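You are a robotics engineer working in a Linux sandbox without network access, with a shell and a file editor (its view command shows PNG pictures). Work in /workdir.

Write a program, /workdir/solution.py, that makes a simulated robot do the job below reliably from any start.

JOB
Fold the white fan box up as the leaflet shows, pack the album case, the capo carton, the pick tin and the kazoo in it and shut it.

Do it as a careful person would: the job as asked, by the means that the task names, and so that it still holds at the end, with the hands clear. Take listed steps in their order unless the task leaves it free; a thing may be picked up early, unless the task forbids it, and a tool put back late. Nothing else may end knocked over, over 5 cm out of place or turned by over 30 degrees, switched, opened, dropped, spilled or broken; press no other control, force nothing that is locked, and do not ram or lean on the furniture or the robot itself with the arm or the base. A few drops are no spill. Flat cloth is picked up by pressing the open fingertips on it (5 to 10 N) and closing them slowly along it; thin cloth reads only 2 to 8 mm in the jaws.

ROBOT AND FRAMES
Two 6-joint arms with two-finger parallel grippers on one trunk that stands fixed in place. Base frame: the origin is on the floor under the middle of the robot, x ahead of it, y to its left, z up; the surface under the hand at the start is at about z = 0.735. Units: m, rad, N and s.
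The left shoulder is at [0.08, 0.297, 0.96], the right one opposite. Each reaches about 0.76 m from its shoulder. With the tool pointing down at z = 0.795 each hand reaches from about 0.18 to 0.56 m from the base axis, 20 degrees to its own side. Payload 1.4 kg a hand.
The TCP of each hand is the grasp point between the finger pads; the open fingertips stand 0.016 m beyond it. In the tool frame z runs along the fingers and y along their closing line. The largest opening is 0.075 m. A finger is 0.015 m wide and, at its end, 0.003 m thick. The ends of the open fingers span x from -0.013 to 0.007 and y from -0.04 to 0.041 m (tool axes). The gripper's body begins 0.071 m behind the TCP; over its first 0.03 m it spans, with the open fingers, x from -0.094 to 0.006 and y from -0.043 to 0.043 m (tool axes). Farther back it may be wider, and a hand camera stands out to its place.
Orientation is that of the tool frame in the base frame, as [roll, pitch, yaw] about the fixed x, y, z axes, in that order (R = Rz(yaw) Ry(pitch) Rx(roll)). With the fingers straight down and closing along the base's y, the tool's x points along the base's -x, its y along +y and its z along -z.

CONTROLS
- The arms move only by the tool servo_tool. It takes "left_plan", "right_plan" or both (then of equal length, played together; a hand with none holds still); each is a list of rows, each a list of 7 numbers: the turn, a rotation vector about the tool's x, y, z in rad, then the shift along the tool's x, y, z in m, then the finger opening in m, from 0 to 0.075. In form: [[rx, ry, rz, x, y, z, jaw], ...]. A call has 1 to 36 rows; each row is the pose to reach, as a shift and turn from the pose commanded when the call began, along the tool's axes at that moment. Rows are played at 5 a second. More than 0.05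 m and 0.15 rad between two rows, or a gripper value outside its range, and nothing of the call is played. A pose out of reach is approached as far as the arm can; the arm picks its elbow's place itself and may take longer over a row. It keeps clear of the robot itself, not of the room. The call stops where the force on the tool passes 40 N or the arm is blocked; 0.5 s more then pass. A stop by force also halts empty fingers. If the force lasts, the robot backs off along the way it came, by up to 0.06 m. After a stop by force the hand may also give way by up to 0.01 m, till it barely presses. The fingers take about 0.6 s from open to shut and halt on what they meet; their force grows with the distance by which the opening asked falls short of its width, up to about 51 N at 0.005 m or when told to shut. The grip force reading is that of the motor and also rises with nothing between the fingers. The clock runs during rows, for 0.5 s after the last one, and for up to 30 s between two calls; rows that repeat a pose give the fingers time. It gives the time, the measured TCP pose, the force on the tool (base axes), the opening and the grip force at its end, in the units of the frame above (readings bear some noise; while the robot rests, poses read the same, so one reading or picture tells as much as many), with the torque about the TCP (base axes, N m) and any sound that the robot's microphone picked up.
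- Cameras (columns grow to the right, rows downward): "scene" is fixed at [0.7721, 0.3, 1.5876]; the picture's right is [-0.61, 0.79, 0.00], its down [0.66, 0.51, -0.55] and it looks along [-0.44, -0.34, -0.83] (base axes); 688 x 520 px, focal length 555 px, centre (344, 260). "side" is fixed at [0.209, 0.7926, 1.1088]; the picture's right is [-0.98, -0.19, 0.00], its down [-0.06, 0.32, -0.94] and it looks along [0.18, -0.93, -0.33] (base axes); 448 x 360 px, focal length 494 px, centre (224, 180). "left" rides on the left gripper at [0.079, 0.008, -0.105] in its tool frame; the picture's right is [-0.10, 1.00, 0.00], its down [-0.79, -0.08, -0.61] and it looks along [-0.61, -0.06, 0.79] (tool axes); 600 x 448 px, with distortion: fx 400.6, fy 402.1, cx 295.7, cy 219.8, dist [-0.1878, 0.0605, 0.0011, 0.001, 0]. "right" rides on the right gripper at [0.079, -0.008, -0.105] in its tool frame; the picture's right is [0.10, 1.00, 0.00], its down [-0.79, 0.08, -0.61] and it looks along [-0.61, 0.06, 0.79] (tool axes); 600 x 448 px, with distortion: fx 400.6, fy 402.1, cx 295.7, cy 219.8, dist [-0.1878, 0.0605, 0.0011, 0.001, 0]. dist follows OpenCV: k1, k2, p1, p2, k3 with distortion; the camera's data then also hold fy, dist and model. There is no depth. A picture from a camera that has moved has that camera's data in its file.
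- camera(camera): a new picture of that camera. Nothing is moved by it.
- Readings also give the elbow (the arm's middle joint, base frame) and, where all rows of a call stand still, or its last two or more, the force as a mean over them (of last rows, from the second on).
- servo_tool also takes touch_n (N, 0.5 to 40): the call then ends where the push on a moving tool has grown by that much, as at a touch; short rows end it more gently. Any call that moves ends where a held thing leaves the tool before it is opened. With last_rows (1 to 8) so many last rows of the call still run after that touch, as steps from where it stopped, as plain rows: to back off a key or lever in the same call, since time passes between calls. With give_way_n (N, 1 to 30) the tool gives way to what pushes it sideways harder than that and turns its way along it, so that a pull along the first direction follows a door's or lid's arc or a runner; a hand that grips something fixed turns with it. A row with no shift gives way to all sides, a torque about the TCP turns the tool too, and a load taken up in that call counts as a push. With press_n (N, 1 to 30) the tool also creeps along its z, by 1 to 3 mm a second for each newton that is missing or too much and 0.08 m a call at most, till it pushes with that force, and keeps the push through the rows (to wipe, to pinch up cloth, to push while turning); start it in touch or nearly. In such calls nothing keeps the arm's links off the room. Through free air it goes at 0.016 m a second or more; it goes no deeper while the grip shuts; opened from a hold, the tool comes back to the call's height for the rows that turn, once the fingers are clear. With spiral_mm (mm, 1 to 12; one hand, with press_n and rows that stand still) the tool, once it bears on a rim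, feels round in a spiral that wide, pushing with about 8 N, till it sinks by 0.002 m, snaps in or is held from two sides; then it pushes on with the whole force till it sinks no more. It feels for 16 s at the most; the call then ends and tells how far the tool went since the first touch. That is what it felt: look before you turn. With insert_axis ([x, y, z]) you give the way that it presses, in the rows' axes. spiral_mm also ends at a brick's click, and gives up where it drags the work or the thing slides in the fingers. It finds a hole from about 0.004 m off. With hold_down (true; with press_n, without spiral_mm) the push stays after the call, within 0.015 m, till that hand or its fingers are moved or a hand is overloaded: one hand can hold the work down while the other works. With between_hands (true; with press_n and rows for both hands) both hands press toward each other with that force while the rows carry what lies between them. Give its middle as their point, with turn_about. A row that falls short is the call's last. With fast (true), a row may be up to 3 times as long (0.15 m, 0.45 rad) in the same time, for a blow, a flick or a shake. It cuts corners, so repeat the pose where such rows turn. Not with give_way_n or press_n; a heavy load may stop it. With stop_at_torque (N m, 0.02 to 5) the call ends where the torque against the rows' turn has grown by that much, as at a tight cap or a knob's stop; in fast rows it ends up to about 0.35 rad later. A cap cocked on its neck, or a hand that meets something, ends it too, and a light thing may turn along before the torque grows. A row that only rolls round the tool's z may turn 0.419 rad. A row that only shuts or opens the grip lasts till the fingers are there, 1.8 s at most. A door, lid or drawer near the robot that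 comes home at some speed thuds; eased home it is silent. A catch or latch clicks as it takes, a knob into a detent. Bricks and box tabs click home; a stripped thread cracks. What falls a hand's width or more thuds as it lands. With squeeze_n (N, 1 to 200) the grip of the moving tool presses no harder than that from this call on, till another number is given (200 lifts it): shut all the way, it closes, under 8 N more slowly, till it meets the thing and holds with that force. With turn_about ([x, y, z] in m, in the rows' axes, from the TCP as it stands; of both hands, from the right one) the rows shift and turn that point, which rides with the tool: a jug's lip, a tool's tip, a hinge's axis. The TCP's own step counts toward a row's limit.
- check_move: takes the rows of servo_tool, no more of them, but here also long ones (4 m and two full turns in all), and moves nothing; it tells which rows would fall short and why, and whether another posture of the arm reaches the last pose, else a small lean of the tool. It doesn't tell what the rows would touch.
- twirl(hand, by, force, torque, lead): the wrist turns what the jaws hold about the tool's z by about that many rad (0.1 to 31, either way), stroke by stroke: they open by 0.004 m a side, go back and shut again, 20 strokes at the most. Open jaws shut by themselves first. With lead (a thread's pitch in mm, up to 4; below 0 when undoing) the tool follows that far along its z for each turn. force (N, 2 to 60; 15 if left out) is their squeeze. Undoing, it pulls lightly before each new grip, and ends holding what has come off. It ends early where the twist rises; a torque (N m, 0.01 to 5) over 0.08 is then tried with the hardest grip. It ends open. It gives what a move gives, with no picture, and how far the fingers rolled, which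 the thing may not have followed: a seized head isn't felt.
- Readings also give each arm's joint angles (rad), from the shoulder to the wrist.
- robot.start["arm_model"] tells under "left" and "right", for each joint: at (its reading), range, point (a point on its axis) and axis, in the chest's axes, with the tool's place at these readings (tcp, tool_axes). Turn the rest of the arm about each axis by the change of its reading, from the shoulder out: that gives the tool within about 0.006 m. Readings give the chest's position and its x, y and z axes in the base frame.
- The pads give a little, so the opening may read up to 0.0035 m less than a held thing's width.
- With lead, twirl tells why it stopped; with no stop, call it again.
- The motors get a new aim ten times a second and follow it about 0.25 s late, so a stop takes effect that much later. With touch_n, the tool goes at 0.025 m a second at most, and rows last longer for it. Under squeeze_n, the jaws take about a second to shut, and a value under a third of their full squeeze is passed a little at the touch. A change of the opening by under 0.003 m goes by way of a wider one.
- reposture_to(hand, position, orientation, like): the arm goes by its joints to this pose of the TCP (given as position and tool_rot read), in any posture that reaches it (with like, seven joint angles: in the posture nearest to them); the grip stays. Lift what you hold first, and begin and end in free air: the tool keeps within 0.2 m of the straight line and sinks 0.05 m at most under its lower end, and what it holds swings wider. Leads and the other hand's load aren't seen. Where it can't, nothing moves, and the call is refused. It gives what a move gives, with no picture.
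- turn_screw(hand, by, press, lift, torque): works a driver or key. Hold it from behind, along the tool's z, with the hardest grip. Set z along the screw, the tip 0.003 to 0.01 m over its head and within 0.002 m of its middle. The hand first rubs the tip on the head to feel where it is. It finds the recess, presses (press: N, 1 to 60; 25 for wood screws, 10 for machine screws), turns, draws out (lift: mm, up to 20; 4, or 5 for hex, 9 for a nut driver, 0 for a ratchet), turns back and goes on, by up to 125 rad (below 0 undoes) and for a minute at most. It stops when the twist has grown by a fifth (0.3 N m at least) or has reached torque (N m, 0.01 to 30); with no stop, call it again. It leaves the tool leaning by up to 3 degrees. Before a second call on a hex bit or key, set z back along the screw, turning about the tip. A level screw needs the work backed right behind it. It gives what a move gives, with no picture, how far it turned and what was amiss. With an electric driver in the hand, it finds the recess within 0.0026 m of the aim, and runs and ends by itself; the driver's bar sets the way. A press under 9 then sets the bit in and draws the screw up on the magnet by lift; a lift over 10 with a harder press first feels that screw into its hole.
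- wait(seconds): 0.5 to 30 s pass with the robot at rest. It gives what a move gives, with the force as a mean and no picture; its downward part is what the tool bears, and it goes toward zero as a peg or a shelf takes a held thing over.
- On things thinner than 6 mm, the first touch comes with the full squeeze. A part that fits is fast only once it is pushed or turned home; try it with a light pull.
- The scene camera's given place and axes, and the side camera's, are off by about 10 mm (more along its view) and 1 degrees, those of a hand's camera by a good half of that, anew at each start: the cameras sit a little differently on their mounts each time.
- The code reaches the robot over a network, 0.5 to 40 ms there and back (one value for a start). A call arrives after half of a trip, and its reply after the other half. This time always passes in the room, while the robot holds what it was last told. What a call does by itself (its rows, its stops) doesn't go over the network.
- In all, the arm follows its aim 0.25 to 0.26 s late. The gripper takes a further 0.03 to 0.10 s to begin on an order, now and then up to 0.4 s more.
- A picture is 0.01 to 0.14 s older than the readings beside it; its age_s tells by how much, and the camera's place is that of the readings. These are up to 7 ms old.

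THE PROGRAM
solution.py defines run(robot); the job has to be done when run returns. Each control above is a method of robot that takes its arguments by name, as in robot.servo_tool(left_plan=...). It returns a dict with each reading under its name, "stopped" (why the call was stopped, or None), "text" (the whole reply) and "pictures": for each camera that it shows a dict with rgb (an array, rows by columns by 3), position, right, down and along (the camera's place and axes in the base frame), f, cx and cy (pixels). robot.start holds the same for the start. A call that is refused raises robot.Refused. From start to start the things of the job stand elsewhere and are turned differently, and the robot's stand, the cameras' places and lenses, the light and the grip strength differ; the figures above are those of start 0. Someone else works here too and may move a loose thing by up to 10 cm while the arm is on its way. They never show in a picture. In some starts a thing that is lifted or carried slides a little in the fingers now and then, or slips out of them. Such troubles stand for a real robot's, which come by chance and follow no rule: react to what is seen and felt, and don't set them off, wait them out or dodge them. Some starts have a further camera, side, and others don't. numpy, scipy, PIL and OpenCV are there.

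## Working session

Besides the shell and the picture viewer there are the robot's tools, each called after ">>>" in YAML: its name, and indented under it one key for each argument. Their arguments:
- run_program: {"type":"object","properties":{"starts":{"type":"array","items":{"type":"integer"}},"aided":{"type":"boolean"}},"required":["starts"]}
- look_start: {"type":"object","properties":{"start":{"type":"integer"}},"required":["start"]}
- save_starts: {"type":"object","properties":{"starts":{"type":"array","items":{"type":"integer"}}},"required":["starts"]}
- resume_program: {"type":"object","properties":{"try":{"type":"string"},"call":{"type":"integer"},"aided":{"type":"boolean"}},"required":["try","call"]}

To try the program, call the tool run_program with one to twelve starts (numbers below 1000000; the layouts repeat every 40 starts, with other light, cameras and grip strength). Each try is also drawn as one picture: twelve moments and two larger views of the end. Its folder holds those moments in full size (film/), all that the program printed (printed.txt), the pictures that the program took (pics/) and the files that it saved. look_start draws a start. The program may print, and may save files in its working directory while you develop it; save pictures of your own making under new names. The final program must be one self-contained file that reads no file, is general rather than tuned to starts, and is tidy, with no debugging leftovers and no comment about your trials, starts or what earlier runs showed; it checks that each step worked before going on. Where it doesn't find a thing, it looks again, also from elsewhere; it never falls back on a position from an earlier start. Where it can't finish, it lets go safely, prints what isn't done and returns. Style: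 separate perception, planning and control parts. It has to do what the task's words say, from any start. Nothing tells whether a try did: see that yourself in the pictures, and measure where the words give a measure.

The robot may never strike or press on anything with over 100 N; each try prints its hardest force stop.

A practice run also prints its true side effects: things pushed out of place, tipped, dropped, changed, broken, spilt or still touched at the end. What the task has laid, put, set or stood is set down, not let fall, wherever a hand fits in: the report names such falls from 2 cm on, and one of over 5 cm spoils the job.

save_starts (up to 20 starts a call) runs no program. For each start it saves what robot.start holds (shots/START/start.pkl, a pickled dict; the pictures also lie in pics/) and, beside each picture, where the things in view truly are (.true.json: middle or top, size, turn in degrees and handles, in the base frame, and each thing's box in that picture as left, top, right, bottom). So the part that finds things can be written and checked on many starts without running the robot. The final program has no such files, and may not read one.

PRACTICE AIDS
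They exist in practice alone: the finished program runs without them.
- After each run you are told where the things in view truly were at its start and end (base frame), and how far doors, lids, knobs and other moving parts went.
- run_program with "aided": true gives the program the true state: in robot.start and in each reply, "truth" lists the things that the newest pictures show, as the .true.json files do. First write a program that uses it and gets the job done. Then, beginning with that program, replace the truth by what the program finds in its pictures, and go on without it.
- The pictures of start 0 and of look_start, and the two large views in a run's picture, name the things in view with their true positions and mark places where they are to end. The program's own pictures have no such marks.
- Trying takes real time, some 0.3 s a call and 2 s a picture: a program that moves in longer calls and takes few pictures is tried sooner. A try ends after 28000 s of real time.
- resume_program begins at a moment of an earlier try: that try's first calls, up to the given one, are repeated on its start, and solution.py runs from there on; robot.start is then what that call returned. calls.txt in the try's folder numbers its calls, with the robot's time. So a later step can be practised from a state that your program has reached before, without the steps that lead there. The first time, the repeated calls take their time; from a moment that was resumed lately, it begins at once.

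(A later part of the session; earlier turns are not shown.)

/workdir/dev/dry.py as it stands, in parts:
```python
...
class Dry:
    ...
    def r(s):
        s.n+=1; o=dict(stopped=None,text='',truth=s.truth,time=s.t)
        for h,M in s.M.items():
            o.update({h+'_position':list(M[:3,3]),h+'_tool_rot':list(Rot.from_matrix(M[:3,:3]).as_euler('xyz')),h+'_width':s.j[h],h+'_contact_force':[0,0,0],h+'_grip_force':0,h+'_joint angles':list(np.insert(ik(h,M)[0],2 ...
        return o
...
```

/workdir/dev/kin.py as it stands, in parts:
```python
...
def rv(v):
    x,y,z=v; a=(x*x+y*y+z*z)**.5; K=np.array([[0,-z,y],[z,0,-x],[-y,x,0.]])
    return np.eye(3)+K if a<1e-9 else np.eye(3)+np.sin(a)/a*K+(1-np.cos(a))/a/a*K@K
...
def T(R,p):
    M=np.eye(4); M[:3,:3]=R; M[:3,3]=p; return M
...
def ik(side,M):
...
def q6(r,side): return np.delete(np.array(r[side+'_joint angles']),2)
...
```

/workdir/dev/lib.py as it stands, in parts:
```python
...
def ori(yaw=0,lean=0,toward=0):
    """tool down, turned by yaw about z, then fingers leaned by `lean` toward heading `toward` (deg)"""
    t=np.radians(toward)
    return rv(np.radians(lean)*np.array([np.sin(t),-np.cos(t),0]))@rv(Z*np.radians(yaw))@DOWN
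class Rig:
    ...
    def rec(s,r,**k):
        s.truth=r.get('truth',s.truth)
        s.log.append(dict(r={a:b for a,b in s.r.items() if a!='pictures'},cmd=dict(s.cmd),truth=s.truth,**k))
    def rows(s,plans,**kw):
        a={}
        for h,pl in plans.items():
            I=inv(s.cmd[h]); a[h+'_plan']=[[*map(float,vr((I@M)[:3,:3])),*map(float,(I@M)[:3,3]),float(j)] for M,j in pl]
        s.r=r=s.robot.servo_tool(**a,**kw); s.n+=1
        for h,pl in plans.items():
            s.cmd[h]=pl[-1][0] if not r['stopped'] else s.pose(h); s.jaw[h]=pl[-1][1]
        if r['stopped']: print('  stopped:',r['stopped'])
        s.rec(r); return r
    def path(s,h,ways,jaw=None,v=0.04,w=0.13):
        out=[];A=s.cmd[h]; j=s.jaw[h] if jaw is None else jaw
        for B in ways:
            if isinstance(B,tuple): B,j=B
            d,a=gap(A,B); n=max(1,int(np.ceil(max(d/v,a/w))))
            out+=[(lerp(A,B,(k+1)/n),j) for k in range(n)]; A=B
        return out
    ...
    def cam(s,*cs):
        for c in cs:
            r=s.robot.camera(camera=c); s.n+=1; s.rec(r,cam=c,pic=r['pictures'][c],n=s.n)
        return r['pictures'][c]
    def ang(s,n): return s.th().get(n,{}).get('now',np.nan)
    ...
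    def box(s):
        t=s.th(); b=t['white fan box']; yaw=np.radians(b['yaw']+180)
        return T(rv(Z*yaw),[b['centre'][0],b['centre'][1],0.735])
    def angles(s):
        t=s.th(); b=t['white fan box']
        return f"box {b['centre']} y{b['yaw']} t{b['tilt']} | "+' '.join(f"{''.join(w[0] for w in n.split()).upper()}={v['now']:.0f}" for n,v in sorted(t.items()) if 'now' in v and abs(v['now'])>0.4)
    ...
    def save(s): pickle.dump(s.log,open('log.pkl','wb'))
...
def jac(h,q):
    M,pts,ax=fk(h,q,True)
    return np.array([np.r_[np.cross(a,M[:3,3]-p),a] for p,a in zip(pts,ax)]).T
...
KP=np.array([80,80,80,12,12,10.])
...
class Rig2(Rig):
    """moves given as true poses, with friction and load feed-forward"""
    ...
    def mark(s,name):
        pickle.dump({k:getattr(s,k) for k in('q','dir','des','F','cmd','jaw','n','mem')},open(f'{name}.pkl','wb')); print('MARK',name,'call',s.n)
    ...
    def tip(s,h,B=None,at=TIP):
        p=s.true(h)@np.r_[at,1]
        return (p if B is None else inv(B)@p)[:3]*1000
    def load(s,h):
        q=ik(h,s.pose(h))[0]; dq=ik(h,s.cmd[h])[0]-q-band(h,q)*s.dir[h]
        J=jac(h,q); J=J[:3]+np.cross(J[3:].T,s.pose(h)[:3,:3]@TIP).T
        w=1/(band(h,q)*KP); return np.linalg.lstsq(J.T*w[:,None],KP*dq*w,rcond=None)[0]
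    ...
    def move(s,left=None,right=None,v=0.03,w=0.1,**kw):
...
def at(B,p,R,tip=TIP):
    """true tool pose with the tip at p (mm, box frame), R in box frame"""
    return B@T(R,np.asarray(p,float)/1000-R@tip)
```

View /workdir/dev/v/a.png

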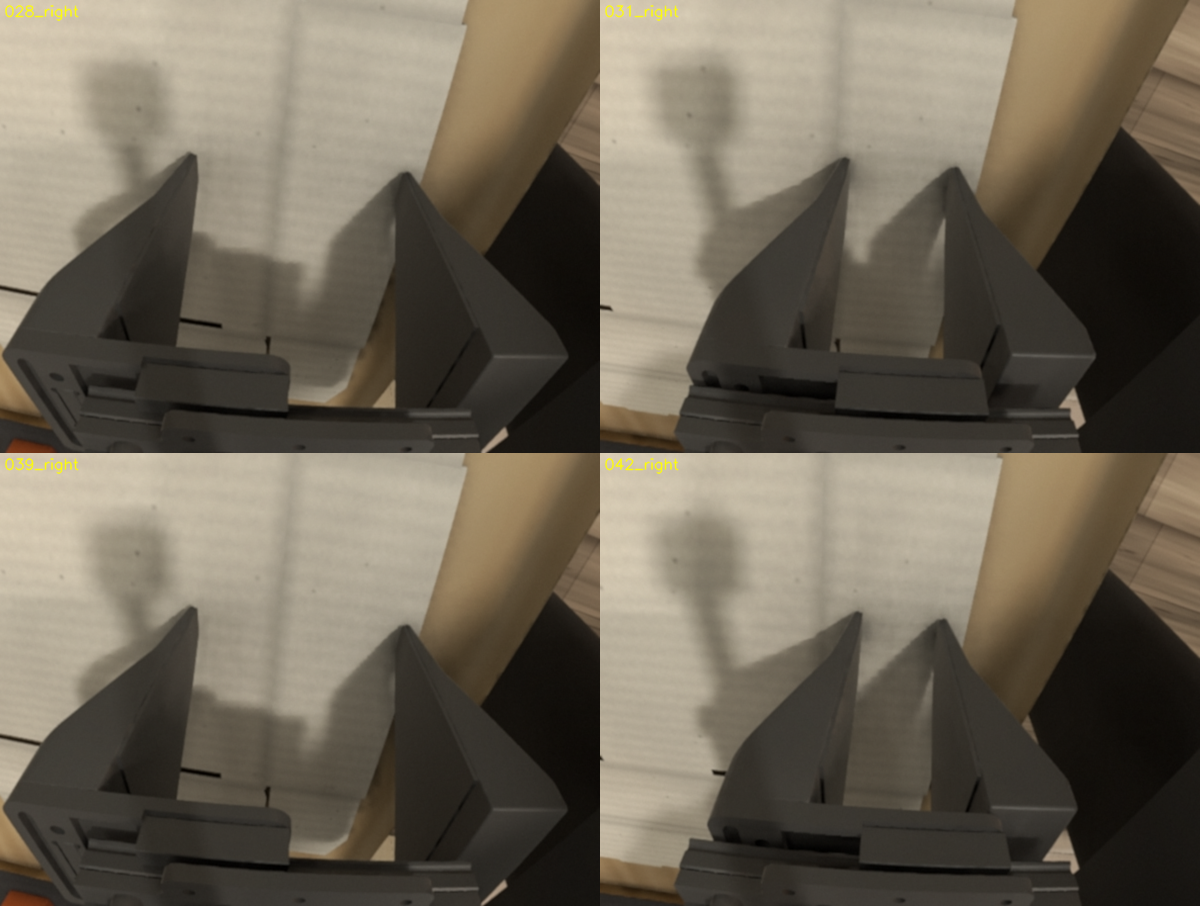

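```bash
cd /workdir; cat > /tmp/a.py <<'E'
import sys; sys.path.insert(0,'/workdir/dev')
from lib import *
np.set_printoptions(precision=2)
for run,h,idx in(('015','left',range(2,7)),('015','right',range(6,20)),('017','right',range(1,20)),('018','right',range(1,24))):
    L=pickle.load(open(f'/workdir/runs/{run}_start0/log.pkl','rb')); print(run,h)
    for i in idx:
        if i>=len(L): break
        l=L[i]
        if 'cam' in l: continue
        q=q6(l['r'],h); qc=ik(h,l['cmd'][h])[0]; J=jac(h,q); w=np.linalg.solve(J.T,KP*(qc-q))
        tau=-J.T@np.r_[l['r'][h+'_contact_force'],l['r'][h+'_moment']]
        if abs(w[2])>9: print(i,'dq',np.degrees(qc-q),'model F',w[:3].round(1),'read',l['r'][h+'_contact_force'],'tau read/model',tau,KP*(qc-q))
print(L[4]['r']['text'])
E
python3 /tmp/a.py | cut -c1-230
```

```text
015 left
2 dq [-0.15  8.1   4.53  7.81  0.45 -0.4 ] model F [  1.5  -0.7 -27.9] read [-0.5, 0.5, 28.2] tau read/model [-0.03 11.4   6.53  1.64 -0.08  0.1 ] [-0.21 11.31  6.33  1.64  0.1  -0.07]
5 dq [-0.15  8.1   4.53  7.81  0.45 -0.4 ] model F [  1.5  -0.7 -27.9] read [-1.0, -0.6, 27.8] tau read/model [-0.5  11.37  6.67  1.76  0.16  0.02] [-0.21 11.31  6.33  1.64  0.1  -0.07]
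6 dq [-0.15  8.1   4.53  7.81  0.45 -0.4 ] model F [  1.5  -0.7 -27.9] read [-1.6, -0.1, 27.8] tau read/model [-0.47 11.2   6.34  1.57  0.14 -0.07] [-0.21 11.31  6.33  1.64  0.1  -0.07]
015 right
6 dq [-0.17  1.71  0.42 -1.32  0.39  0.4 ] model F [ 2.7 -0.9 -9.3] read [-0.2, 0.5, 9.1] tau read/model [-0.14  2.17  0.98 -0.35  0.39  0.01] [-0.24  2.39  0.59 -0.28  0.08  0.07]
14 dq [ 0.06  2.52  1.07 -2.18  1.16  0.16] model F [  1.2   0.2 -14.2] read [-0.8, -0.3, 13.2] tau read/model [ 0.08  3.09  1.27 -0.6   0.35  0.04] [ 0.08  3.52  1.5  -0.46  0.24  0.03]
15 dq [ 1.39  1.35  1.47 -2.15 -1.35  1.61] model F [-4.7  8.  -9.2] read [0.1, -4.4, 13.3] tau read/model [ 1.12  3.37  1.88 -0.27 -0.33  0.17] [ 1.95  1.88  2.05 -0.45 -0.28  0.28]
16 dq [ 2.27  1.47  1.67 -2.21 -4.2   2.49] model F [ -5.5  12.5 -10. ] read [-0.2, -7.7, 14.6] tau read/model [ 1.98  3.62  1.95 -0.36 -1.04  0.28] [ 3.17  2.06  2.33 -0.46 -0.88  0.43]
17 dq [ 2.56  1.88  1.5  -2.05 -7.86  2.72] model F [ -3.3  13.7 -11.8] read [1.7, -9.8, 13.5] tau read/model [ 2.54  3.59  2.46  0.01 -1.55  0.3 ] [ 3.57  2.63  2.1  -0.43 -1.65  0.48]
18 dq [ 2.36  2.12  1.31 -1.98 -8.6   2.59] model F [ -1.9  12.7 -12.8] read [0.5, -10.8, 12.7] tau read/model [ 2.75  3.13  1.69 -0.27 -1.77  0.39] [ 3.3   2.96  1.83 -0.41 -1.8   0.45]
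19 dq [ 2.12  2.36  1.26 -1.92 -8.94  2.3 ] model F [ -1.2  11.5 -13.9] read [0.9, -7.9, 10.8] tau read/model [ 2.06  2.64  1.45 -0.24 -1.41  0.26] [ 2.97  3.3   1.75 -0.4  -1.87  0.4 ]
017 right
2 dq [-0.12  2.52  1.26 -2.38  0.34 -0.29] model F [ -0.5  -0.9 -11.3] read [0.3, -1.0, 8.8] tau read/model [ 0.35  2.79  1.25 -0.37  0.27  0.04] [-0.17  3.52  1.76 -0.5   0.07 -0.05]
3 dq [-1.21  2.07  0.16 -4.6   2.1  -1.44] model F [  6.2  -2.4 -10. ] read [-4.5, 2.5, 8.7] tau read/model [-1.47  2.09 -0.04 -1.25  0.72 -0.19] [-1.69  2.89  0.23 -0.96  0.44 -0.25]
4 dq [-1.08  2.06 -0.16 -5.85  2.15 -1.78] model F [  7.8  -1.5 -10.1] read [-4.6, 1.2, 5.9] tau read/model [-1.02  1.1  -0.69 -1.29  0.54 -0.19] [-1.51  2.88 -0.23 -1.23  0.45 -0.31]
5 dq [-1.01  2.48 -0.88 -6.26  2.15 -1.88] model F [ 15.1   1.6 -10.8] read [-4.4, 0.8, 7.6] tau read/model [-0.84  1.66 -0.5  -1.51  0.46 -0.18] [-1.42  3.46 -1.23 -1.31  0.45 -0.33]
8 dq [-0.12  5.94  3.17 -3.3  -5.31 -0.49] model F [  0.3  -0.9 -33.6] read [-2.3, 0.4, 12.4] tau read/model [-0.51  3.08  1.34 -0.28 -0.32 -0.08] [-0.17  8.29  4.43 -0.69 -1.11 -0.09]
9 dq [-0.4   6.11  2.13 -2.92 -5.07 -0.31] model F [  6.   4. -33.] read [-2.4, -0.8, 7.5] tau read/model [-0.31  1.55  0.15 -0.55 -0.16 -0.08] [-0.56  8.54  2.98 -0.61 -1.06 -0.05]
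10 dq [-0.1   5.16  1.44 -1.71 -3.74 -0.71] model F [  6.5   5.6 -23.2] read [-0.2, -0.3, 0.1] tau read/model [ 0.   -0.05 -0.14 -0.09 -0.01  0.01] [-0.14  7.2   2.01 -0.36 -0.78 -0.12]
11 dq [-0.42  5.88  1.07 -4.16 -2.85 -1.74] model F [ 11.    6.6 -24.1] read [-0.3, 0.1, 1.6] tau read/model [-0.07  0.37  0.06 -0.21  0.07 -0.05] [-0.59  8.2   1.49 -0.87 -0.6  -0.3 ]
12 dq [ -0.74   7.22   0.15 -10.5   -1.55  -3.73] model F [ 21.5  11.6 -29. ] read [-5.1, -1.8, 9.3] tau read/model [-0.57  1.51 -1.29 -2.44  0.33 -0.5 ] [-1.04 10.08  0.2  -2.2  -0.33 -0.65]
15 dq [-0.86  3.51  1.82 -2.79 -1.74 -1.64] model F [ -0.7  -4.1 -12.7] read [1.9, 1.1, 0.7] tau read/model [0.11 0.57 0.73 0.29 0.01 0.07] [-1.2   4.9   2.54 -0.58 -0.37 -0.29]
17 dq [-0.69  4.89  3.2  -1.28 -1.88 -0.62] model F [-11.2  -9.1 -17.1] read [1.9, 1.9, -0.1] tau read/model [-0.43  0.33  0.66  0.61  0.12  0.08] [-0.97  6.83  4.47 -0.27 -0.39 -0.11]
18 dq [-0.69  7.93  6.75 -6.54 -3.76 -0.76] model F [-51.1 -32.4 -29.1] read [-1.3, 0.8, 13.5] tau read/model [-0.62  5.7   2.29 -0.97 -0.02 -0.08] [-0.97 11.07  9.42 -1.37 -0.79 -0.13]
19 dq [-0.49  6.42  5.47 -6.12 -3.13 -0.52] model F [-39.3 -24.8 -24. ] read [-2.4, -0.9, 9.0] tau read/model [-0.12  3.44  0.99 -1.04 -0.1  -0.13] [-0.69  8.96  7.64 -1.28 -0.66 -0.09]
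018 right
2 dq [-0.12  2.19  0.91 -1.62 -0.73 -0.59] model F [  1.6   0.4 -12.5] read [-2.0, 0.6, 10.8] tau read/model [-0.52  2.69  1.21 -0.25 -0.23 -0.04] [-0.17  3.06  1.27 -0.34 -0.15 -0.1 ]
3 dq [-0.24  6.02  2.8  -2.26 -5.85 -0.54] model F [  2.7   1.  -32.7] read [-1.7, 0.4, 18.0] tau read/model [-0.41  4.6   2.26 -0.27 -0.7  -0.04] [-0.33  8.41  3.91 -0.47 -1.22 -0.09]
5 dq [-0.12  5.91  2.8  -2.2  -5.96 -0.49] model F [  2.    1.  -32.1] read [-1.9, 0.2, 18.3] tau read/model [-0.29  4.4   1.95 -0.56 -0.49 -0.17] [-0.17  8.25  3.91 -0.46 -1.25 -0.08]
7 dq [-0.12  5.91  2.8  -2.2  -5.96 -0.49] model F [  2.    1.  -32.1] read [-1.5, 0.5, 19.4] tau read/model [-0.29  4.77  2.3  -0.47 -0.49 -0.13] [-0.17  8.25  3.91 -0.46 -1.25 -0.08]
8 dq [-0.24  5.91  2.8  -2.2  -5.96 -0.49] model F [  2.4   0.7 -32.1] read [-1.8, 1.3, 19.0] tau read/model [-0.47  4.76  2.45 -0.35 -0.37 -0.17] [-0.33  8.25  3.91 -0.46 -1.25 -0.08]
10 dq [-0.89  3.43  1.29 -0.5  -2.73 -0.73] model F [  6.8   0.9 -17. ] read [-0.2, 0.0, 1.2] tau read/model [ 0.    0.25  0.09 -0.09 -0.04 -0.04] [-1.24  4.79  1.81 -0.11 -0.57 -0.13]
11 dq [-0.77  3.13  1.5  -0.67 -3.28 -0.61] model F [  4.2  -1.4 -16.3] read [-0.5, 0.8, -0.2] tau read/model [-0.24 -0.02  0.07  0.04  0.13 -0.03] [-1.08  4.37  2.09 -0.14 -0.69 -0.11]
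12 dq [-0.08  6.52  3.4  -1.11 -6.4   0.13] model F [  1.2   0.7 -34.2] read [2.7, 1.0, 20.6] tau read/model [ 0.38  5.14  3.29 -0.37 -0.42  0.06] [-0.12  9.11  4.75 -0.23 -1.34  0.02]
14 dq [-0.08  6.12  3.4  -3.4  -3.88 -0.16] model F [ -0.6  -1.2 -34.2] read [-1.9, 2.0, 19.4] tau read/model [-0.71  4.67  2.41 -0.6  -0.02 -0.11] [-0.12  8.55  4.75 -0.71 -0.81 -0.03]
16 dq [-0.08  6.12  3.4  -3.4  -3.88 -0.16] model F [ -0.6  -1.2 -34.2] read [-1.0, 1.8, 19.8] tau read/model [-0.48  4.86  2.65 -0.51 -0.12 -0.1 ] [-0.12  8.55  4.75 -0.71 -0.81 -0.03]
17 dq [-0.14  6.12  3.4  -3.52 -3.99 -0.04] model F [ -0.4  -1.4 -34.3] read [-1.7, 1.6, 20.2] tau read/model [-0.61  4.83  2.43 -0.67 -0.07 -0.1 ] [-0.2   8.55  4.75 -0.74 -0.84 -0.01]
19 dq [-0.75  3.13  2.08 -1.15 -2.93 -0.2 ] model F [  2.1  -3.5 -17.1] read [-0.1, 0.1, 0.0] tau read/model [-0.03 -0.03 -0.02 -0.03  0.01 -0.01] [-1.05  4.37  2.91 -0.24 -0.61 -0.03]
20 dq [-0.52  2.77  1.88 -0.94 -3.25 -0.07] model F [  0.6  -3.5 -15.2] read [-1.2, -1.0, -0.2] tau read/model [ 0.01 -0.33 -0.67 -0.33  0.   -0.09] [-0.73  3.86  2.63 -0.2  -0.68 -0.01]
21 dq [-0.46  7.85  4.57 -1.43 -9.19  0.17] model F [  0.9  -2.6 -41.6] read [2.8, 3.1, 18.8] tau read/model [-0.07  5.07  3.82  0.1  -0.28  0.14] [-0.65 10.97  6.38 -0.3  -1.92  0.03]
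23 dq [-0.52  7.74  4.05 -3.49 -6.09 -0.35] model F [  2.2  -1.4 -42.7] read [-0.9, 2.6, 19.1] tau read/model [-0.55  4.81  2.87 -0.31 -0.12 -0.14] [-0.73 10.81  5.66 -0.73 -1.28 -0.06]
time: 15.9
left_position: [0.3035, 0.2924, 0.9448]
left_tool_rot: [-3.109, 0.038, 3.107]
left_contact_force: [1.1, -0.4, 0.5]
left_moment: [0.03, 0.04, 0.06]
left_width: 0.0751
left_grip_force: 0.1
left_joint angles: [0.012, 0.035, 0.0, 1.925, 1.145, 1.536, -0.023]
left_elbow: [0.0889, 0.3001, 1.2238]
right_position: [0.2476, -0.1209, 0.7515]
right_tool_rot: [3.14, -0.002, -1.477]
right_contact_force: [-1.7, 0.4, 18.0]
right_moment: [0.12, -0.62, 0.03]
right_width: 0.0748
right_grip_force: 0.1
right_joint angles: [0.883, 0.471, 0.0, 2.278, 0.394, 1.571, -0.784]
right_elbow: [0.1489, -0.1919, 1.1951]
right hand out of reach, approached as far as the arm can: row 3 (row 3: the arm would meet the robot's body; short by 0.006 m and 0.017 rad)
right joints allow a turn about the tool's z of: [0.873, 0.0]
chest position: [-0.0002, 0.0002, 0.96]
chest axes: [[1.0, 0.0, 0.0002], [0.0, 1.0, -0.0001], [-0.0002, 0.0001, 1.0]]
```

```bash
cd /workdir
python3 - <<'E'
s=open('/workdir/dev/lib.py').read()
s=s.replace("        if r['stopped']: print('  stopped:',r['stopped'])\n","""        if r['stopped']: print('  stopped:',r['stopped'])
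        for l in r['text'].split('\\n'):
            if 'out of reach' in l: print('  !',l[:260]); s.rec(r); raise RuntimeError('short')
            if 'sound' in l or 'hear' in l: print('  *',l[:200])
""")
open('/workdir/dev/lib.py','w').write(s)
E
cat > solution.py <<'E'
import sys; sys.path.insert(0,'/workdir/dev')
from lib import *
def fp(y,x=.0): return np.array([x,y,.016])
def run(robot):
    g=Rig2(robot); B=T(rv(Z*np.radians(8.0)),[0.3352,-0.064,0.735])
    np.set_printoptions(precision=1)
    try:
        g.move(left=[T(ori(0),[.3,.3,.95])],right=[at(B,[0,-60,60],ori(0))]); g.cam('scene')
        g.move(right=[at(B,[0,-60,10],ori(0)),dict(M=at(B,[0,-60,2],ori(0)),F=[0,0,-8])])
        g.move(right=[dict(F=[4,-1,-8]),dict(M=at(B,[90,-90,2],ori(0)),v=.015),dict(F=[0,0,-8]),dict(M=at(B,[90,-90,40],ori(0)),F=[0,0,0])]); print(g.angles())
        B=g.box(); g.mem['B']=B; Rb=B[:3,:3]; g.mark('moved')
        for s,name in((-1,'right side'),(1,'left side')):
            v=-20; R=lambda t: ori(90,t,90-90*s); pa=lambda w:fp(s*w/2); pb=lambda w:fp(-s*w/2)
            ua=74
            g.move(right=[dict(M=at(B,[s*ua,v,90],R(-2),pa(.075)),jaw=.075,F=[0,0,0]),at(B,[s*ua,v,10],R(-2),pa(.075))],squeeze_n=200)
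            g.move(right=[dict(M=at(B,[s*ua,v,2],R(-2),pa(.075)),F=[[0,0,-20],[0,0,-4]],at=[pa(.075),pb(.075)])])
            st=lambda: f"w={g.r['right_width']*1000:.1f} gf={g.r['right_grip_force']} A{g.tip('right',B,pa(g.r['right_width']))} B{g.tip('right',B,pb(g.r['right_width']))} f={g.f('right')} {g.angles()}"
            print(st()); g.cam('right')
            g.move(right=[dict(jaw=0,n=1)],squeeze_n=10); print(st()); g.cam('right')
            w0=max(.06,g.r['right_width']); a=w0*1000-53.5; ua=91.5-a
            for ths in((5,10),(15,20,25,30),(35,40,45,50)):
                W=[]
                for th in ths:
                    t=np.radians(th); d=np.array([a+53.5*np.cos(t),53.5*np.sin(t)]); w=np.hypot(*d)/1000; tl=np.degrees(np.arctan2(d[1],d[0]))-2
                    f=min(4,th/3)*np.array([-s*np.sin(t),0,np.cos(t)])-9*np.array([s*np.cos(t),0,np.sin(t)])
                    W.append(dict(M=at(B,[s*ua,v,2],R(tl),pa(w)),F=[Rb@[-f[0],0,-20],Rb@f],at=[pa(w),pb(w)],n=1))
                g.move(right=W); print(th,st())
            g.cam('right')
            g.move(right=[dict(jaw=.075,F=[0,0,-5],at=pa(w),n=4)]); g.move(right=[dict(M=T(np.eye(3),[0,0,.06])@g.des['right'],F=[0,0,0])]); g.cam('scene'); print('released',g.angles()); B=g.box(); Rb=B[:3,:3]
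    finally: g.save()
E
python3 dev/dry.py 0
```

```text
dry ok 30 calls 30 s
```

>>> run_program:
  starts: [0]
  aided: true

```text
start 0: the program crashed; ended at 25 s after 16 calls; force stops 0; side effects: fan box is still touched; picture: runs/019_start0/film.png
truly, at the start (base frame, m): white fan box middle [0.335, -0.064, 0.736], turned -172.0 degrees; album case middle [0.357, 0.255, 0.754], turned -84.0 degrees; white fan box inside top [0.335, -0.066, 0.738], turned -172.0 degrees; capo carton middle [0.432, 0.265, 0.755], turned -81.0 degrees; pick tin middle [0.279, 0.245, 0.753], turned -87.0 degrees; kazoo middle [0.501, 0.274, 0.756], turned -86.0 degrees; white fan box right side middle [0.218, -0.081, 0.736], turned to 0.0 degrees (shut 90.0, open 0.0); white fan box front wall middle [0.32, 0.043, 0.736], turned to -0.0 degrees (shut 90.0, open 0.0); white fan box right front ear middle [0.203, 0.026, 0.736], turned to -0.0 degrees (shut 90.0, open 0.0); white fan box wall top middle [0.316, 0.073, 0.736], turned to -0.0 degrees (shut 90.0, open 0.0); white fan box inner wall middle [0.312, 0.102, 0.736], turned to 0.0 degrees (shut 90.0, open 0.0); white fan box right back ear middle [0.233, -0.187, 0.736], turned to 0.0 degrees (shut 90.0, open 0.0); white fan box back wall middle [0.35, -0.171, 0.736], turned to -0.0 degrees (shut 90.0, open 0.0); white fan box left side middle [0.452, -0.048, 0.736], turned to 0.0 degrees (shut 90.0, open 0.0); white fan box left front ear middle [0.437, 0.059, 0.736], turned to -0.0 degrees (shut 90.0, open 0.0); goods board middle [0.39, 0.259, 0.739], turned -82.0 degrees
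truly, at the end (base frame, m): white fan box middle [0.396, -0.073, 0.736], turned -173.0 degrees; album case middle [0.357, 0.255, 0.754], turned -84.0 degrees; white fan box inside top [0.396, -0.075, 0.738], turned -173.0 degrees; capo carton middle [0.432, 0.265, 0.755], turned -81.0 degrees; pick tin middle [0.279, 0.245, 0.753], turned -87.0 degrees; kazoo middle [0.501, 0.274, 0.756], turned -86.0 degrees; white fan box right side middle [0.278, -0.087, 0.737], turned to 0.1 degrees (shut 90.0, open 0.0); white fan box right back ear middle [0.291, -0.194, 0.737], turned to 0.3 degrees (shut 90.0, open 0.0); white fan box back wall middle [0.409, -0.181, 0.737], turned to 0.1 degrees (shut 90.0, open 0.0); white fan box right front ear middle [0.266, 0.02, 0.737], turned to 0.1 degrees (shut 90.0, open 0.0); white fan box front wall middle [0.383, 0.035, 0.737], turned to 0.1 degrees (shut 90.0, open 0.0); white fan box wall top middle [0.38, 0.064, 0.737], turned to 0.0 degrees (shut 90.0, open 0.0); white fan box right lid wing middle [0.314, -0.299, 0.737], turned to 0.1 degrees (shut 90.0, open 0.0); white fan box lid middle [0.421, -0.283, 0.737], turned to -0.1 degrees (shut 90.0, open 0.0); white fan box left side middle [0.513, -0.059, 0.737], turned to 0.2 degrees (shut 90.0, open 0.0); white fan box inner wall middle [0.376, 0.093, 0.737], turned to 0.0 degrees (shut 90.0, open 0.0)
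truly, parts that move: white fan box right side turns from 90 (shut) to 0 (open) degrees: 0 at the start, 0 to 10.5 on the way, 0.1 at the end; white fan box front wall turns from 90 (shut) to 0 (open) degrees: -0 at the start, -0 to 0.2 on the way, 0.1 at the end; white fan box right front ear turns from 90 (shut) to 0 (open) degrees: -0 at the start, -0 to 0.1 on the way, 0.1 at the end; white fan box wall top turns from 90 (shut) to 0 (open) degrees: -0 at the start, -0 to -0 on the way, 0 at the end; white fan box inner wall turns from 90 (shut) to 0 (open) degrees: 0 at the start, 0 to 0 on the way, 0 at the end; white fan box right back ear turns from 90 (shut) to 0 (open) degrees: 0 at the start, 0 to 0.3 on the way, 0.3 at the end; white fan box back wall turns from 90 (shut) to 0 (open) degrees: -0 at the start, -0 to 0.1 on the way, 0.1 at the end; white fan box left side turns from 90 (shut) to 0 (open) degrees: 0 at the start, 0 to 0.2 on the way, 0.2 at the end
box [0.401, -0.074, 0.736] y-173.0 t0 | 
MARK moved call 6
w=74.8 gf=0.0 A[-82.6 -23.6   0.9] B[-157.4  -24.2   -0.2] f=[-2.9  0.5 27.4] box [0.401, -0.074, 0.736] y-173.0 t0 | 
w=64.5 gf=9.5 A[-84.  -23.9   1.3] B[-148.5  -24.6   -0.6] f=[-1.1  0.  25.8] box [0.399, -0.074, 0.736] y-173.0 t0 | 
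10 w=64.0 gf=7.9 A[-83.4 -24.4   1.6] B[-147.   -25.     8.7] f=[-1.6 -0.5 16.3] box [0.399, -0.074, 0.736] y-173.0 t0 | RS=10
30 w=47.5 gf=0.0 A[-84.4 -23.    1.2] B[-128.2  -23.6   19.4] f=[ 1.3 -1.4 20.1] box [0.398, -0.074, 0.736] y-173.0 t0 | 
50 w=20.5 gf=0.1 A[-85.3 -22.1   0.2] B[-101.4  -22.8   12.8] f=[ 1.2 -0.7 19.9] box [0.396, -0.073, 0.736] y-173.0 t0 | 
Traceback (most recent call last):
  File "solution.py", line 29, in run
    g.move(right=[dict(jaw=.075,F=[0,0,-5],at=pa(w),n=4)]); g.move(right=[dict(M=T(np.eye(3),[0,0,.06])@g.des['right'],F=[0,0,0])]); g.cam('scene'); print('released',g.angles()); B=g.box(); Rb=B[:3,:3]
                                                            ~~~~~~^^^^^^^^^^^^^^^^^^^^^^^^^^^^^^^^^^^^^^^^^^^^^^^^^^^^^^^^^^^^^^^^^
  File "/workdir/dev/lib.py", line 126, in move
    if worst<-0.05: raise RuntimeError(f'out of reach {h} {worst:.2f}')
                    ^^^^^^^^^^^^^^^^^^^^^^^^^^^^^^^^^^^^^^^^^^^^^^^^^^^
RuntimeError: out of reach right -0.09
```

```bash
cd /workdir; cat > solution.py <<'E'
import sys; sys.path.insert(0,'/workdir/dev')
from lib import *
def fp(y,x=.0): return np.array([x,y,.016])
def run(robot):
    g=Rig2(robot,'/workdir/runs/019_start0/moved.pkl'); B=g.mem['B']; Rb=B[:3,:3]
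    np.set_printoptions(precision=1)
    try:
        g.cam('scene')
        s=-1; name='right side'
        for S,N in((10,22),(13,26),(16,30),(20,30)):
            v=-20; R=lambda t: ori(90,t,90-90*s); pa=lambda w:fp(s*w/2); pb=lambda w:fp(-s*w/2)
            ua=68
            g.move(right=[dict(M=at(B,[s*ua,v,60],R(-2),pa(.075)),jaw=.075,F=[0,0,0]),at(B,[s*ua,v,10],R(-2),pa(.075))],squeeze_n=200)
            g.move(right=[dict(M=at(B,[s*ua,v,2],R(-2),pa(.075)),F=[[0,0,-N],[0,0,-3]],at=[pa(.075),pb(.075)])])
            st=lambda: f"w={g.r['right_width']*1000:.1f} gf={g.r['right_grip_force']} A{g.tip('right',B,pa(g.r['right_width']))} B{g.tip('right',B,pb(g.r['right_width']))} f={g.f('right')} {g.angles()}"
            print(S,N,st())
            g.move(right=[dict(jaw=0,n=1)],squeeze_n=S); print(st()); g.cam('right')
            w0=max(.06,g.r['right_width']); a=w0*1000-53.5; ua=91.5-a
            W=[]
            for th in (8,16,24,32,40,48):
                t=np.radians(th); d=np.array([a+53.5*np.cos(t),53.5*np.sin(t)]); w=np.hypot(*d)/1000; tl=np.degrees(np.arctan2(d[1],d[0]))-2
                f=min(4,th/3)*np.array([-s*np.sin(t),0,np.cos(t)])-S*np.array([s*np.cos(t),0,np.sin(t)])
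                W.append(dict(M=at(B,[s*ua,v,2],R(tl),pa(w)),F=[Rb@[-f[0],0,-N],Rb@f],at=[pa(w),pb(w)],n=1))
            g.move(right=W); print(th,st())
            g.cam('right','side')
            g.move(right=[dict(jaw=.075,F=[0,0,-5],at=pa(w),n=4)]); g.move(right=[dict(M=at(B,[s*ua,v,60],R(10),pa(.075)),F=[0,0,0])]); g.cam('scene'); print('released',g.angles()); B=g.box(); Rb=B[:3,:3]
            if g.ang(name)>5: break
        g.mem['B']=B; g.mark('lifted')
    finally: g.save()
E
python3 dev/dry.py 0 /workdir/runs/019_start0/moved.pkl
```

```text
dry ok 42 calls 39 s
```

>>> resume_program:
  try: "019_start0"
  call: 6
  aided: true

```text
start 0: the program ran to its end; ended at 69 s after 41 calls; force stops 0; side effects: none; picture: runs/020_start0/film.png
truly, at the start (base frame, m): white fan box middle [0.335, -0.064, 0.736], turned -172.0 degrees; album case middle [0.357, 0.255, 0.754], turned -84.0 degrees; white fan box inside top [0.335, -0.066, 0.738], turned -172.0 degrees; capo carton middle [0.432, 0.265, 0.755], turned -81.0 degrees; pick tin middle [0.279, 0.245, 0.753], turned -87.0 degrees; kazoo middle [0.501, 0.274, 0.756], turned -86.0 degrees; white fan box right side middle [0.218, -0.081, 0.736], turned to 0.0 degrees (shut 90.0, open 0.0); white fan box front wall middle [0.32, 0.043, 0.736], turned to -0.0 degrees (shut 90.0, open 0.0); white fan box right front ear middle [0.203, 0.026, 0.736], turned to -0.0 degrees (shut 90.0, open 0.0); white fan box wall top middle [0.316, 0.073, 0.736], turned to -0.0 degrees (shut 90.0, open 0.0); white fan box inner wall middle [0.312, 0.102, 0.736], turned to 0.0 degrees (shut 90.0, open 0.0); white fan box right back ear middle [0.233, -0.187, 0.736], turned to 0.0 degrees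 (shut 90.0, open 0.0); white fan box back wall middle [0.35, -0.171, 0.736], turned to -0.0 degrees (shut 90.0, open 0.0); white fan box left side middle [0.452, -0.048, 0.736], turned to 0.0 degrees (shut 90.0, open 0.0); white fan box left front ear middle [0.437, 0.059, 0.736], turned to -0.0 degrees (shut 90.0, open 0.0); goods board middle [0.39, 0.259, 0.739], turned -82.0 degrees
truly, at the end (base frame, m): white fan box middle [0.398, -0.072, 0.737], turned -172.0 degrees; album case middle [0.357, 0.255, 0.754], turned -84.0 degrees; white fan box inside top [0.398, -0.074, 0.738], turned -172.0 degrees; capo carton middle [0.432, 0.265, 0.755], turned -81.0 degrees; pick tin middle [0.279, 0.245, 0.753], turned -87.0 degrees; kazoo middle [0.501, 0.274, 0.756], turned -86.0 degrees; white fan box right side middle [0.281, -0.089, 0.738], turned to 3.7 degrees (shut 90.0, open 0.0); white fan box right back ear middle [0.297, -0.195, 0.739], turned to 1.3 degrees (shut 90.0, open 0.0); white fan box right front ear middle [0.266, 0.018, 0.738], turned to 0.4 degrees (shut 90.0, open 0.0); white fan box back wall middle [0.413, -0.179, 0.737], turned to -0.0 degrees (shut 90.0, open 0.0); white fan box front wall middle [0.383, 0.035, 0.737], turned to 0.0 degrees (shut 90.0, open 0.0); white fan box right lid wing middle [0.322, -0.3, 0.737], turned to 0.3 degrees (shut 90.0, open 0.0); white fan box wall top middle [0.379, 0.065, 0.737], turned to 0.0 degrees (shut 90.0, open 0.0); goods board middle [0.39, 0.259, 0.739], turned -82.0 degrees; white fan box inner wall middle [0.375, 0.094, 0.737], turned to 0.0 degrees (shut 90.0, open 0.0); white fan box lid middle [0.428, -0.281, 0.736], turned to 0.0 degrees (shut 90.0, open 0.0)
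truly, parts that move: white fan box right side turns from 90 (shut) to 0 (open) degrees: 0 at the start, -0.1 to 4.1 on the way, 3.7 at the end; white fan box front wall turns from 90 (shut) to 0 (open) degrees: -0 at the start, -0 to 0.1 on the way, 0 at the end; white fan box right front ear turns from 90 (shut) to 0 (open) degrees: -0 at the start, -0 to 0.4 on the way, 0.4 at the end; white fan box wall top turns from 90 (shut) to 0 (open) degrees: -0 at the start, -0 to -0 on the way, 0 at the end; white fan box inner wall turns from 90 (shut) to 0 (open) degrees: 0 at the start, 0 to 0 on the way, 0 at the end; white fan box right back ear turns from 90 (shut) to 0 (open) degrees: 0 at the start, 0 to 1.3 on the way, 1.3 at the end; white fan box back wall turns from 90 (shut) to 0 (open) degrees: -0 at the start, -0 to 0.3 on the way, -0 at the end; white fan box left side turns from 90 (shut) to 0 (open) degrees: 0 at the start, 0 to 0.2 on the way, 0.2 at the end
10 22 w=74.8 gf=0.1 A[-76.4 -23.6   0.3] B[-151.2  -24.2   -0.9] f=[-2.8 -0.8 26.6] box [0.401, -0.074, 0.736] y-173.0 t0 | 
w=71.6 gf=10.5 A[-76.8 -23.9   0.5] B[-148.4  -24.6   -1.3] f=[-1.2  0.1 27.1] box [0.4, -0.074, 0.736] y-173.0 t0 | 
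48 w=21.1 gf=0.0 A[-77.4 -20.1   0.3] B[-95.4 -21.   11.3] f=[ 4.7  1.5 20.3] box [0.397, -0.073, 0.736] y-173.0 t0 | RS=4
released box [0.397, -0.073, 0.736] y-173.0 t0 | RS=4
13 26 w=74.2 gf=0.0 A[-77.  -24.   -1.7] B[-151.2  -24.2   -1.9] f=[ 6.1 -0.6 29.9] box [0.396, -0.073, 0.738] y-173.0 t1 | RBE=1 RS=0
w=65.1 gf=8.2 A[-85.8 -24.3  -2.6] B[-150.9  -24.4   -1.6] f=[ 2.3  1.6 30.8] box [0.396, -0.073, 0.736] y-173.0 t0 | RBE=1
48 w=37.8 gf=0.1 A[-79.1 -21.7  -1.2] B[-109.6  -22.7   21.2] f=[ 2.   0.6 28.1] box [0.395, -0.072, 0.736] y-173.0 t0 | RBE=1 RS=4
released box [0.395, -0.072, 0.736] y-173.0 t0 | RBE=1 RS=4
16 30 w=74.2 gf=0.0 A[-78.3 -23.   -2.7] B[-152.5  -23.2   -2.2] f=[ 5.9  2.9 33.6] box [0.393, -0.073, 0.738] y-172.0 t1 | RBE=1 RS=0
w=65.1 gf=12.3 A[-87.1 -23.3  -3.2] B[-152.2  -23.5   -2.2] f=[ 2.2  1.7 34.3] box [0.393, -0.073, 0.736] y-172.0 t0 | RBE=1
48 w=32.4 gf=0.1 A[-80.2 -20.4  -1.6] B[-106.4  -21.7   17.3] f=[ 4.6  1.5 34.3] box [0.393, -0.073, 0.736] y-172.0 t0 | RBE=1 RS=4
released box [0.393, -0.072, 0.736] y-172.0 t0 | RBE=1 RS=4
20 30 w=74.2 gf=0.1 A[-77.5 -23.4  -2.7] B[-151.7  -23.7   -2.1] f=[ 4.3  2.8 33.7] box [0.392, -0.073, 0.737] y-172.0 t1 | RBE=1
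w=28.4 gf=11.7 A[-104.7  -24.7   -2.8] B[-133.1  -24.7   -2.2] f=[ 1.7  1.3 33.5] box [0.392, -0.073, 0.737] y-172.0 t0 | RBE=1
48 w=0.0 gf=39.2 A[-98.  -21.5  -2.7] B[-98.  -21.5  -2.7] f=[ 2.3  1.3 33.5] box [0.392, -0.073, 0.737] y-172.0 t0 | RBE=1
released box [0.398, -0.072, 0.737] y-172.0 t0 | RBE=1 RS=4
MARK lifted call 47
```

```bash
cd /workdir; sed -i 's/for S,N in((10,22),(13,26),(16,30),(20,30)):/for S,N in((15,28),(15,28),(15,28)):/; s/ua=68/ua=74/; s/if g.ang(name)>5: break/if g.ang(name)>30: break/' solution.py; python3 dev/dry.py 0 /workdir/runs/019_start0/moved.pkl
```

```text
dry ok 32 calls 30 s
```

>>> resume_program:
  try: "019_start0"
  call: 6
  aided: true

```text
start 0: the program crashed; ended at 16 s after 4 calls; force stops 1, the hardest at 40 N; side effects: fan box is still touched; picture: runs/021_start0/film.png
truly, at the start (base frame, m): white fan box middle [0.335, -0.064, 0.736], turned -172.0 degrees; album case middle [0.357, 0.255, 0.754], turned -84.0 degrees; white fan box inside top [0.335, -0.066, 0.738], turned -172.0 degrees; capo carton middle [0.432, 0.265, 0.755], turned -81.0 degrees; pick tin middle [0.279, 0.245, 0.753], turned -87.0 degrees; kazoo middle [0.501, 0.274, 0.756], turned -86.0 degrees; white fan box right side middle [0.218, -0.081, 0.736], turned to 0.0 degrees (shut 90.0, open 0.0); white fan box front wall middle [0.32, 0.043, 0.736], turned to -0.0 degrees (shut 90.0, open 0.0); white fan box right front ear middle [0.203, 0.026, 0.736], turned to -0.0 degrees (shut 90.0, open 0.0); white fan box wall top middle [0.316, 0.073, 0.736], turned to -0.0 degrees (shut 90.0, open 0.0); white fan box inner wall middle [0.312, 0.102, 0.736], turned to 0.0 degrees (shut 90.0, open 0.0); white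 fan box right back ear middle [0.233, -0.187, 0.736], turned to 0.0 degrees (shut 90.0, open 0.0); white fan box back wall middle [0.35, -0.171, 0.736], turned to -0.0 degrees (shut 90.0, open 0.0); white fan box left side middle [0.452, -0.048, 0.736], turned to 0.0 degrees (shut 90.0, open 0.0); white fan box left front ear middle [0.437, 0.059, 0.736], turned to -0.0 degrees (shut 90.0, open 0.0); goods board middle [0.39, 0.259, 0.739], turned -82.0 degrees
truly, at the end (base frame, m): white fan box middle [0.402, -0.074, 0.736], turned -173.0 degrees; album case middle [0.357, 0.255, 0.754], turned -84.0 degrees; white fan box inside top [0.402, -0.076, 0.738], turned -173.0 degrees; capo carton middle [0.432, 0.265, 0.755], turned -81.0 degrees; pick tin middle [0.279, 0.245, 0.753], turned -87.0 degrees; kazoo middle [0.501, 0.274, 0.756], turned -86.0 degrees; white fan box right side middle [0.284, -0.089, 0.737], turned to 0.5 degrees (shut 90.0, open 0.0); white fan box right back ear middle [0.298, -0.196, 0.737], turned to 0.3 degrees (shut 90.0, open 0.0); white fan box right front ear middle [0.271, 0.018, 0.737], turned to 0.1 degrees (shut 90.0, open 0.0); white fan box back wall middle [0.415, -0.182, 0.737], turned to 0.0 degrees (shut 90.0, open 0.0); white fan box front wall middle [0.388, 0.033, 0.737], turned to 0.1 degrees (shut 90.0, open 0.0); white fan box right lid wing middle [0.322, -0.3, 0.737], turned to 0.1 degrees (shut 90.0, open 0.0); white fan box wall top middle [0.385, 0.063, 0.737], turned to 0.0 degrees (shut 90.0, open 0.0); white fan box lid middle [0.428, -0.284, 0.737], turned to -0.0 degrees (shut 90.0, open 0.0); white fan box inner wall middle [0.381, 0.092, 0.737], turned to 0.0 degrees (shut 90.0, open 0.0); goods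 board middle [0.39, 0.259, 0.739], turned -82.0 degrees
truly, parts that move: white fan box right side turns from 90 (shut) to 0 (open) degrees: 0 at the start, 0 to 0.5 on the way, 0.5 at the end; white fan box front wall turns from 90 (shut) to 0 (open) degrees: -0 at the start, -0 to 0.1 on the way, 0.1 at the end; white fan box right front ear turns from 90 (shut) to 0 (open) degrees: -0 at the start, -0 to 0.1 on the way, 0.1 at the end; white fan box wall top turns from 90 (shut) to 0 (open) degrees: -0 at the start, -0 to -0 on the way, 0 at the end; white fan box inner wall turns from 90 (shut) to 0 (open) degrees: 0 at the start, 0 to 0 on the way, 0 at the end; white fan box right back ear turns from 90 (shut) to 0 (open) degrees: 0 at the start, 0 to 0.3 on the way, 0.3 at the end; white fan box back wall turns from 90 (shut) to 0 (open) degrees: -0 at the start, -0 to 0.1 on the way, 0 at the end; white fan box left side turns from 90 (shut) to 0 (open) degrees: 0 at the start, 0 to 0.2 on the way, 0.2 at the end
15 28 w=74.8 gf=0.1 A[-84.9 -23.3  -3.1] B[-159.7  -24.1   -3.6] f=[-2.1  0.4 29.5] box [0.401, -0.074, 0.736] y-173.0 t0 | 
  stopped: stopped in row 1 (right hand): the force on the tool passed its limit at 40 N (the readings are from after the stop); the commanded pose is now the measured one
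Traceback (most recent call last):
  File "solution.py", line 17, in run
    g.move(right=[dict(jaw=0,n=1)],squeeze_n=S); print(st()); g.cam('right')
    ~~~~~~^^^^^^^^^^^^^^^^^^^^^^^^^^^^^^^^^^^^^
  File "/workdir/dev/lib.py", line 138, in move
    if r['stopped']: raise RuntimeError('stopped')
                     ^^^^^^^^^^^^^^^^^^^^^^^^^^^^^
RuntimeError: stopped
```

```bash
cd /workdir; cat > solution.py <<'E'
import sys; sys.path.insert(0,'/workdir/dev')
from lib import *
def fp(y,x=.0): return np.array([x,y,.016])
def run(robot):
    g=Rig2(robot,'/workdir/runs/019_start0/moved.pkl'); B=g.mem['B']; Rb=B[:3,:3]
    np.set_printoptions(precision=1)
    try:
        g.cam('scene')
        s=-1; name='right side'
        for S,N in [(11,22)]*5:
            v=-20; R=lambda t: ori(90,t,90-90*s); pa=lambda w:fp(s*w/2); pb=lambda w:fp(-s*w/2)
            t0=np.radians(g.ang(name)); ue=91.5+53.5*np.cos(t0); h=53.5*np.sin(t0); ua=ue-71
            g.move(right=[dict(M=at(B,[s*ua,v,60],R(-2),pa(.075)),jaw=.075,F=[0,0,0]),at(B,[s*ua,v,10],R(-2),pa(.075)),dict(M=at(B,[s*ua,v,2],R(-2),pa(.075)),F=[[0,0,-N],[0,0,-2]],at=[pa(.075),pb(.075)])],squeeze_n=200)
            st=lambda: f"w={g.r['right_width']*1000:.1f} gf={g.r['right_grip_force']} A{g.tip('right',B,pa(g.r['right_width']))} B{g.tip('right',B,pb(g.r['right_width']))} f={g.f('right')} {g.ang(name)}"
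            g.move(right=[dict(jaw=0,n=1)],squeeze_n=S); print(st())
            w0=max(.06,g.r['right_width']); ua=ue-w0*1000; a=91.5-ua
            W=[]
            for k in range(1,7):
                t=t0+np.radians(8*k); d=np.array([a+53.5*np.cos(t),53.5*np.sin(t)]); L=np.hypot(*d); w=np.sqrt(L*L-h*h)/1000; tl=np.degrees(np.arctan2(d[1],d[0])-np.arcsin(h/L))-2
                f=4.5*np.array([-s*np.sin(t),0,np.cos(t)])-S*np.array([s*np.cos(t),0,np.sin(t)])
                W.append(dict(M=at(B,[s*ua,v,2],R(tl),pa(w)),F=[Rb@[-f[0],0,-N],Rb@f],at=[pa(w),pb(w)],n=1))
            g.move(right=W); print('  top %.0f'%tl,st())
            g.cam('right','side')
            g.move(right=[dict(jaw=.075,F=[0,0,-5],at=pa(w),n=4),dict(M=at(B,[s*ua,v,60],R(10),pa(.075)),F=[0,0,0])]); g.cam('scene'); print('released',g.angles()); B=g.box(); Rb=B[:3,:3]
            if g.ang(name)>40: break
        g.mem['B']=B; g.mark('lifted')
    finally: g.save()
E
python3 dev/dry.py 0 /workdir/runs/019_start0/moved.pkl
```

```text
dry ok 37 calls 41 s
```

>>> resume_program:
  try: "019_start0"
  call: 6
  aided: true

```text
start 0: the program crashed; ended at 16 s after 3 calls; force stops 1, the hardest at 40 N; side effects: fan box is still touched; picture: runs/022_start0/film.png
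truly, at the start (base frame, m): white fan box middle [0.335, -0.064, 0.736], turned -172.0 degrees; album case middle [0.357, 0.255, 0.754], turned -84.0 degrees; white fan box inside top [0.335, -0.066, 0.738], turned -172.0 degrees; capo carton middle [0.432, 0.265, 0.755], turned -81.0 degrees; pick tin middle [0.279, 0.245, 0.753], turned -87.0 degrees; kazoo middle [0.501, 0.274, 0.756], turned -86.0 degrees; white fan box right side middle [0.218, -0.081, 0.736], turned to 0.0 degrees (shut 90.0, open 0.0); white fan box front wall middle [0.32, 0.043, 0.736], turned to -0.0 degrees (shut 90.0, open 0.0); white fan box right front ear middle [0.203, 0.026, 0.736], turned to -0.0 degrees (shut 90.0, open 0.0); white fan box wall top middle [0.316, 0.073, 0.736], turned to -0.0 degrees (shut 90.0, open 0.0); white fan box inner wall middle [0.312, 0.102, 0.736], turned to 0.0 degrees (shut 90.0, open 0.0); white fan box right back ear middle [0.233, -0.187, 0.736], turned to 0.0 degrees (shut 90.0, open 0.0); white fan box back wall middle [0.35, -0.171, 0.736], turned to -0.0 degrees (shut 90.0, open 0.0); white fan box left side middle [0.452, -0.048, 0.736], turned to 0.0 degrees (shut 90.0, open 0.0); white fan box left front ear middle [0.437, 0.059, 0.736], turned to -0.0 degrees (shut 90.0, open 0.0); goods board middle [0.39, 0.259, 0.739], turned -82.0 degrees
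truly, at the end (base frame, m): white fan box middle [0.402, -0.074, 0.736], turned -173.0 degrees; album case middle [0.357, 0.255, 0.754], turned -84.0 degrees; white fan box inside top [0.402, -0.076, 0.738], turned -173.0 degrees; capo carton middle [0.432, 0.265, 0.755], turned -81.0 degrees; pick tin middle [0.279, 0.245, 0.753], turned -87.0 degrees; kazoo middle [0.501, 0.274, 0.756], turned -86.0 degrees; white fan box right side middle [0.285, -0.088, 0.737], turned to 0.8 degrees (shut 90.0, open 0.0); white fan box right back ear middle [0.298, -0.195, 0.737], turned to 0.3 degrees (shut 90.0, open 0.0); white fan box right front ear middle [0.272, 0.018, 0.737], turned to 0.1 degrees (shut 90.0, open 0.0); white fan box back wall middle [0.416, -0.181, 0.737], turned to 0.0 degrees (shut 90.0, open 0.0); white fan box front wall middle [0.389, 0.034, 0.737], turned to 0.2 degrees (shut 90.0, open 0.0); white fan box right lid wing middle [0.322, -0.3, 0.737], turned to 0.1 degrees (shut 90.0, open 0.0); white fan box wall top middle [0.385, 0.063, 0.737], turned to 0.0 degrees (shut 90.0, open 0.0); white fan box lid middle [0.428, -0.284, 0.737], turned to -0.0 degrees (shut 90.0, open 0.0); white fan box inner wall middle [0.382, 0.092, 0.737], turned to 0.0 degrees (shut 90.0, open 0.0); goods board middle [0.39, 0.259, 0.739], turned -82.0 degrees
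truly, parts that move: white fan box right side turns from 90 (shut) to 0 (open) degrees: 0 at the start, 0 to 0.8 on the way, 0.8 at the end; white fan box front wall turns from 90 (shut) to 0 (open) degrees: -0 at the start, -0 to 0.2 on the way, 0.2 at the end; white fan box right front ear turns from 90 (shut) to 0 (open) degrees: -0 at the start, -0 to 0.1 on the way, 0.1 at the end; white fan box wall top turns from 90 (shut) to 0 (open) degrees: -0 at the start, -0 to -0 on the way, 0 at the end; white fan box inner wall turns from 90 (shut) to 0 (open) degrees: 0 at the start, 0 to 0 on the way, 0 at the end; white fan box right back ear turns from 90 (shut) to 0 (open) degrees: 0 at the start, 0 to 0.3 on the way, 0.3 at the end; white fan box back wall turns from 90 (shut) to 0 (open) degrees: -0 at the start, -0 to 0.1 on the way, 0 at the end; white fan box left side turns from 90 (shut) to 0 (open) degrees: 0 at the start, 0 to 0.2 on the way, 0.2 at the end
  stopped: stopped in row 1 (right hand): the force on the tool passed its limit at 40 N (the readings are from after the stop); the commanded pose is now the measured one
Traceback (most recent call last):
  File "solution.py", line 15, in run
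    g.move(right=[dict(jaw=0,n=1)],squeeze_n=S); print(st())
    ~~~~~~^^^^^^^^^^^^^^^^^^^^^^^^^^^^^^^^^^^^^
  File "/workdir/dev/lib.py", line 138, in move
    if r['stopped']: raise RuntimeError('stopped')
                     ^^^^^^^^^^^^^^^^^^^^^^^^^^^^^
RuntimeError: stopped
```

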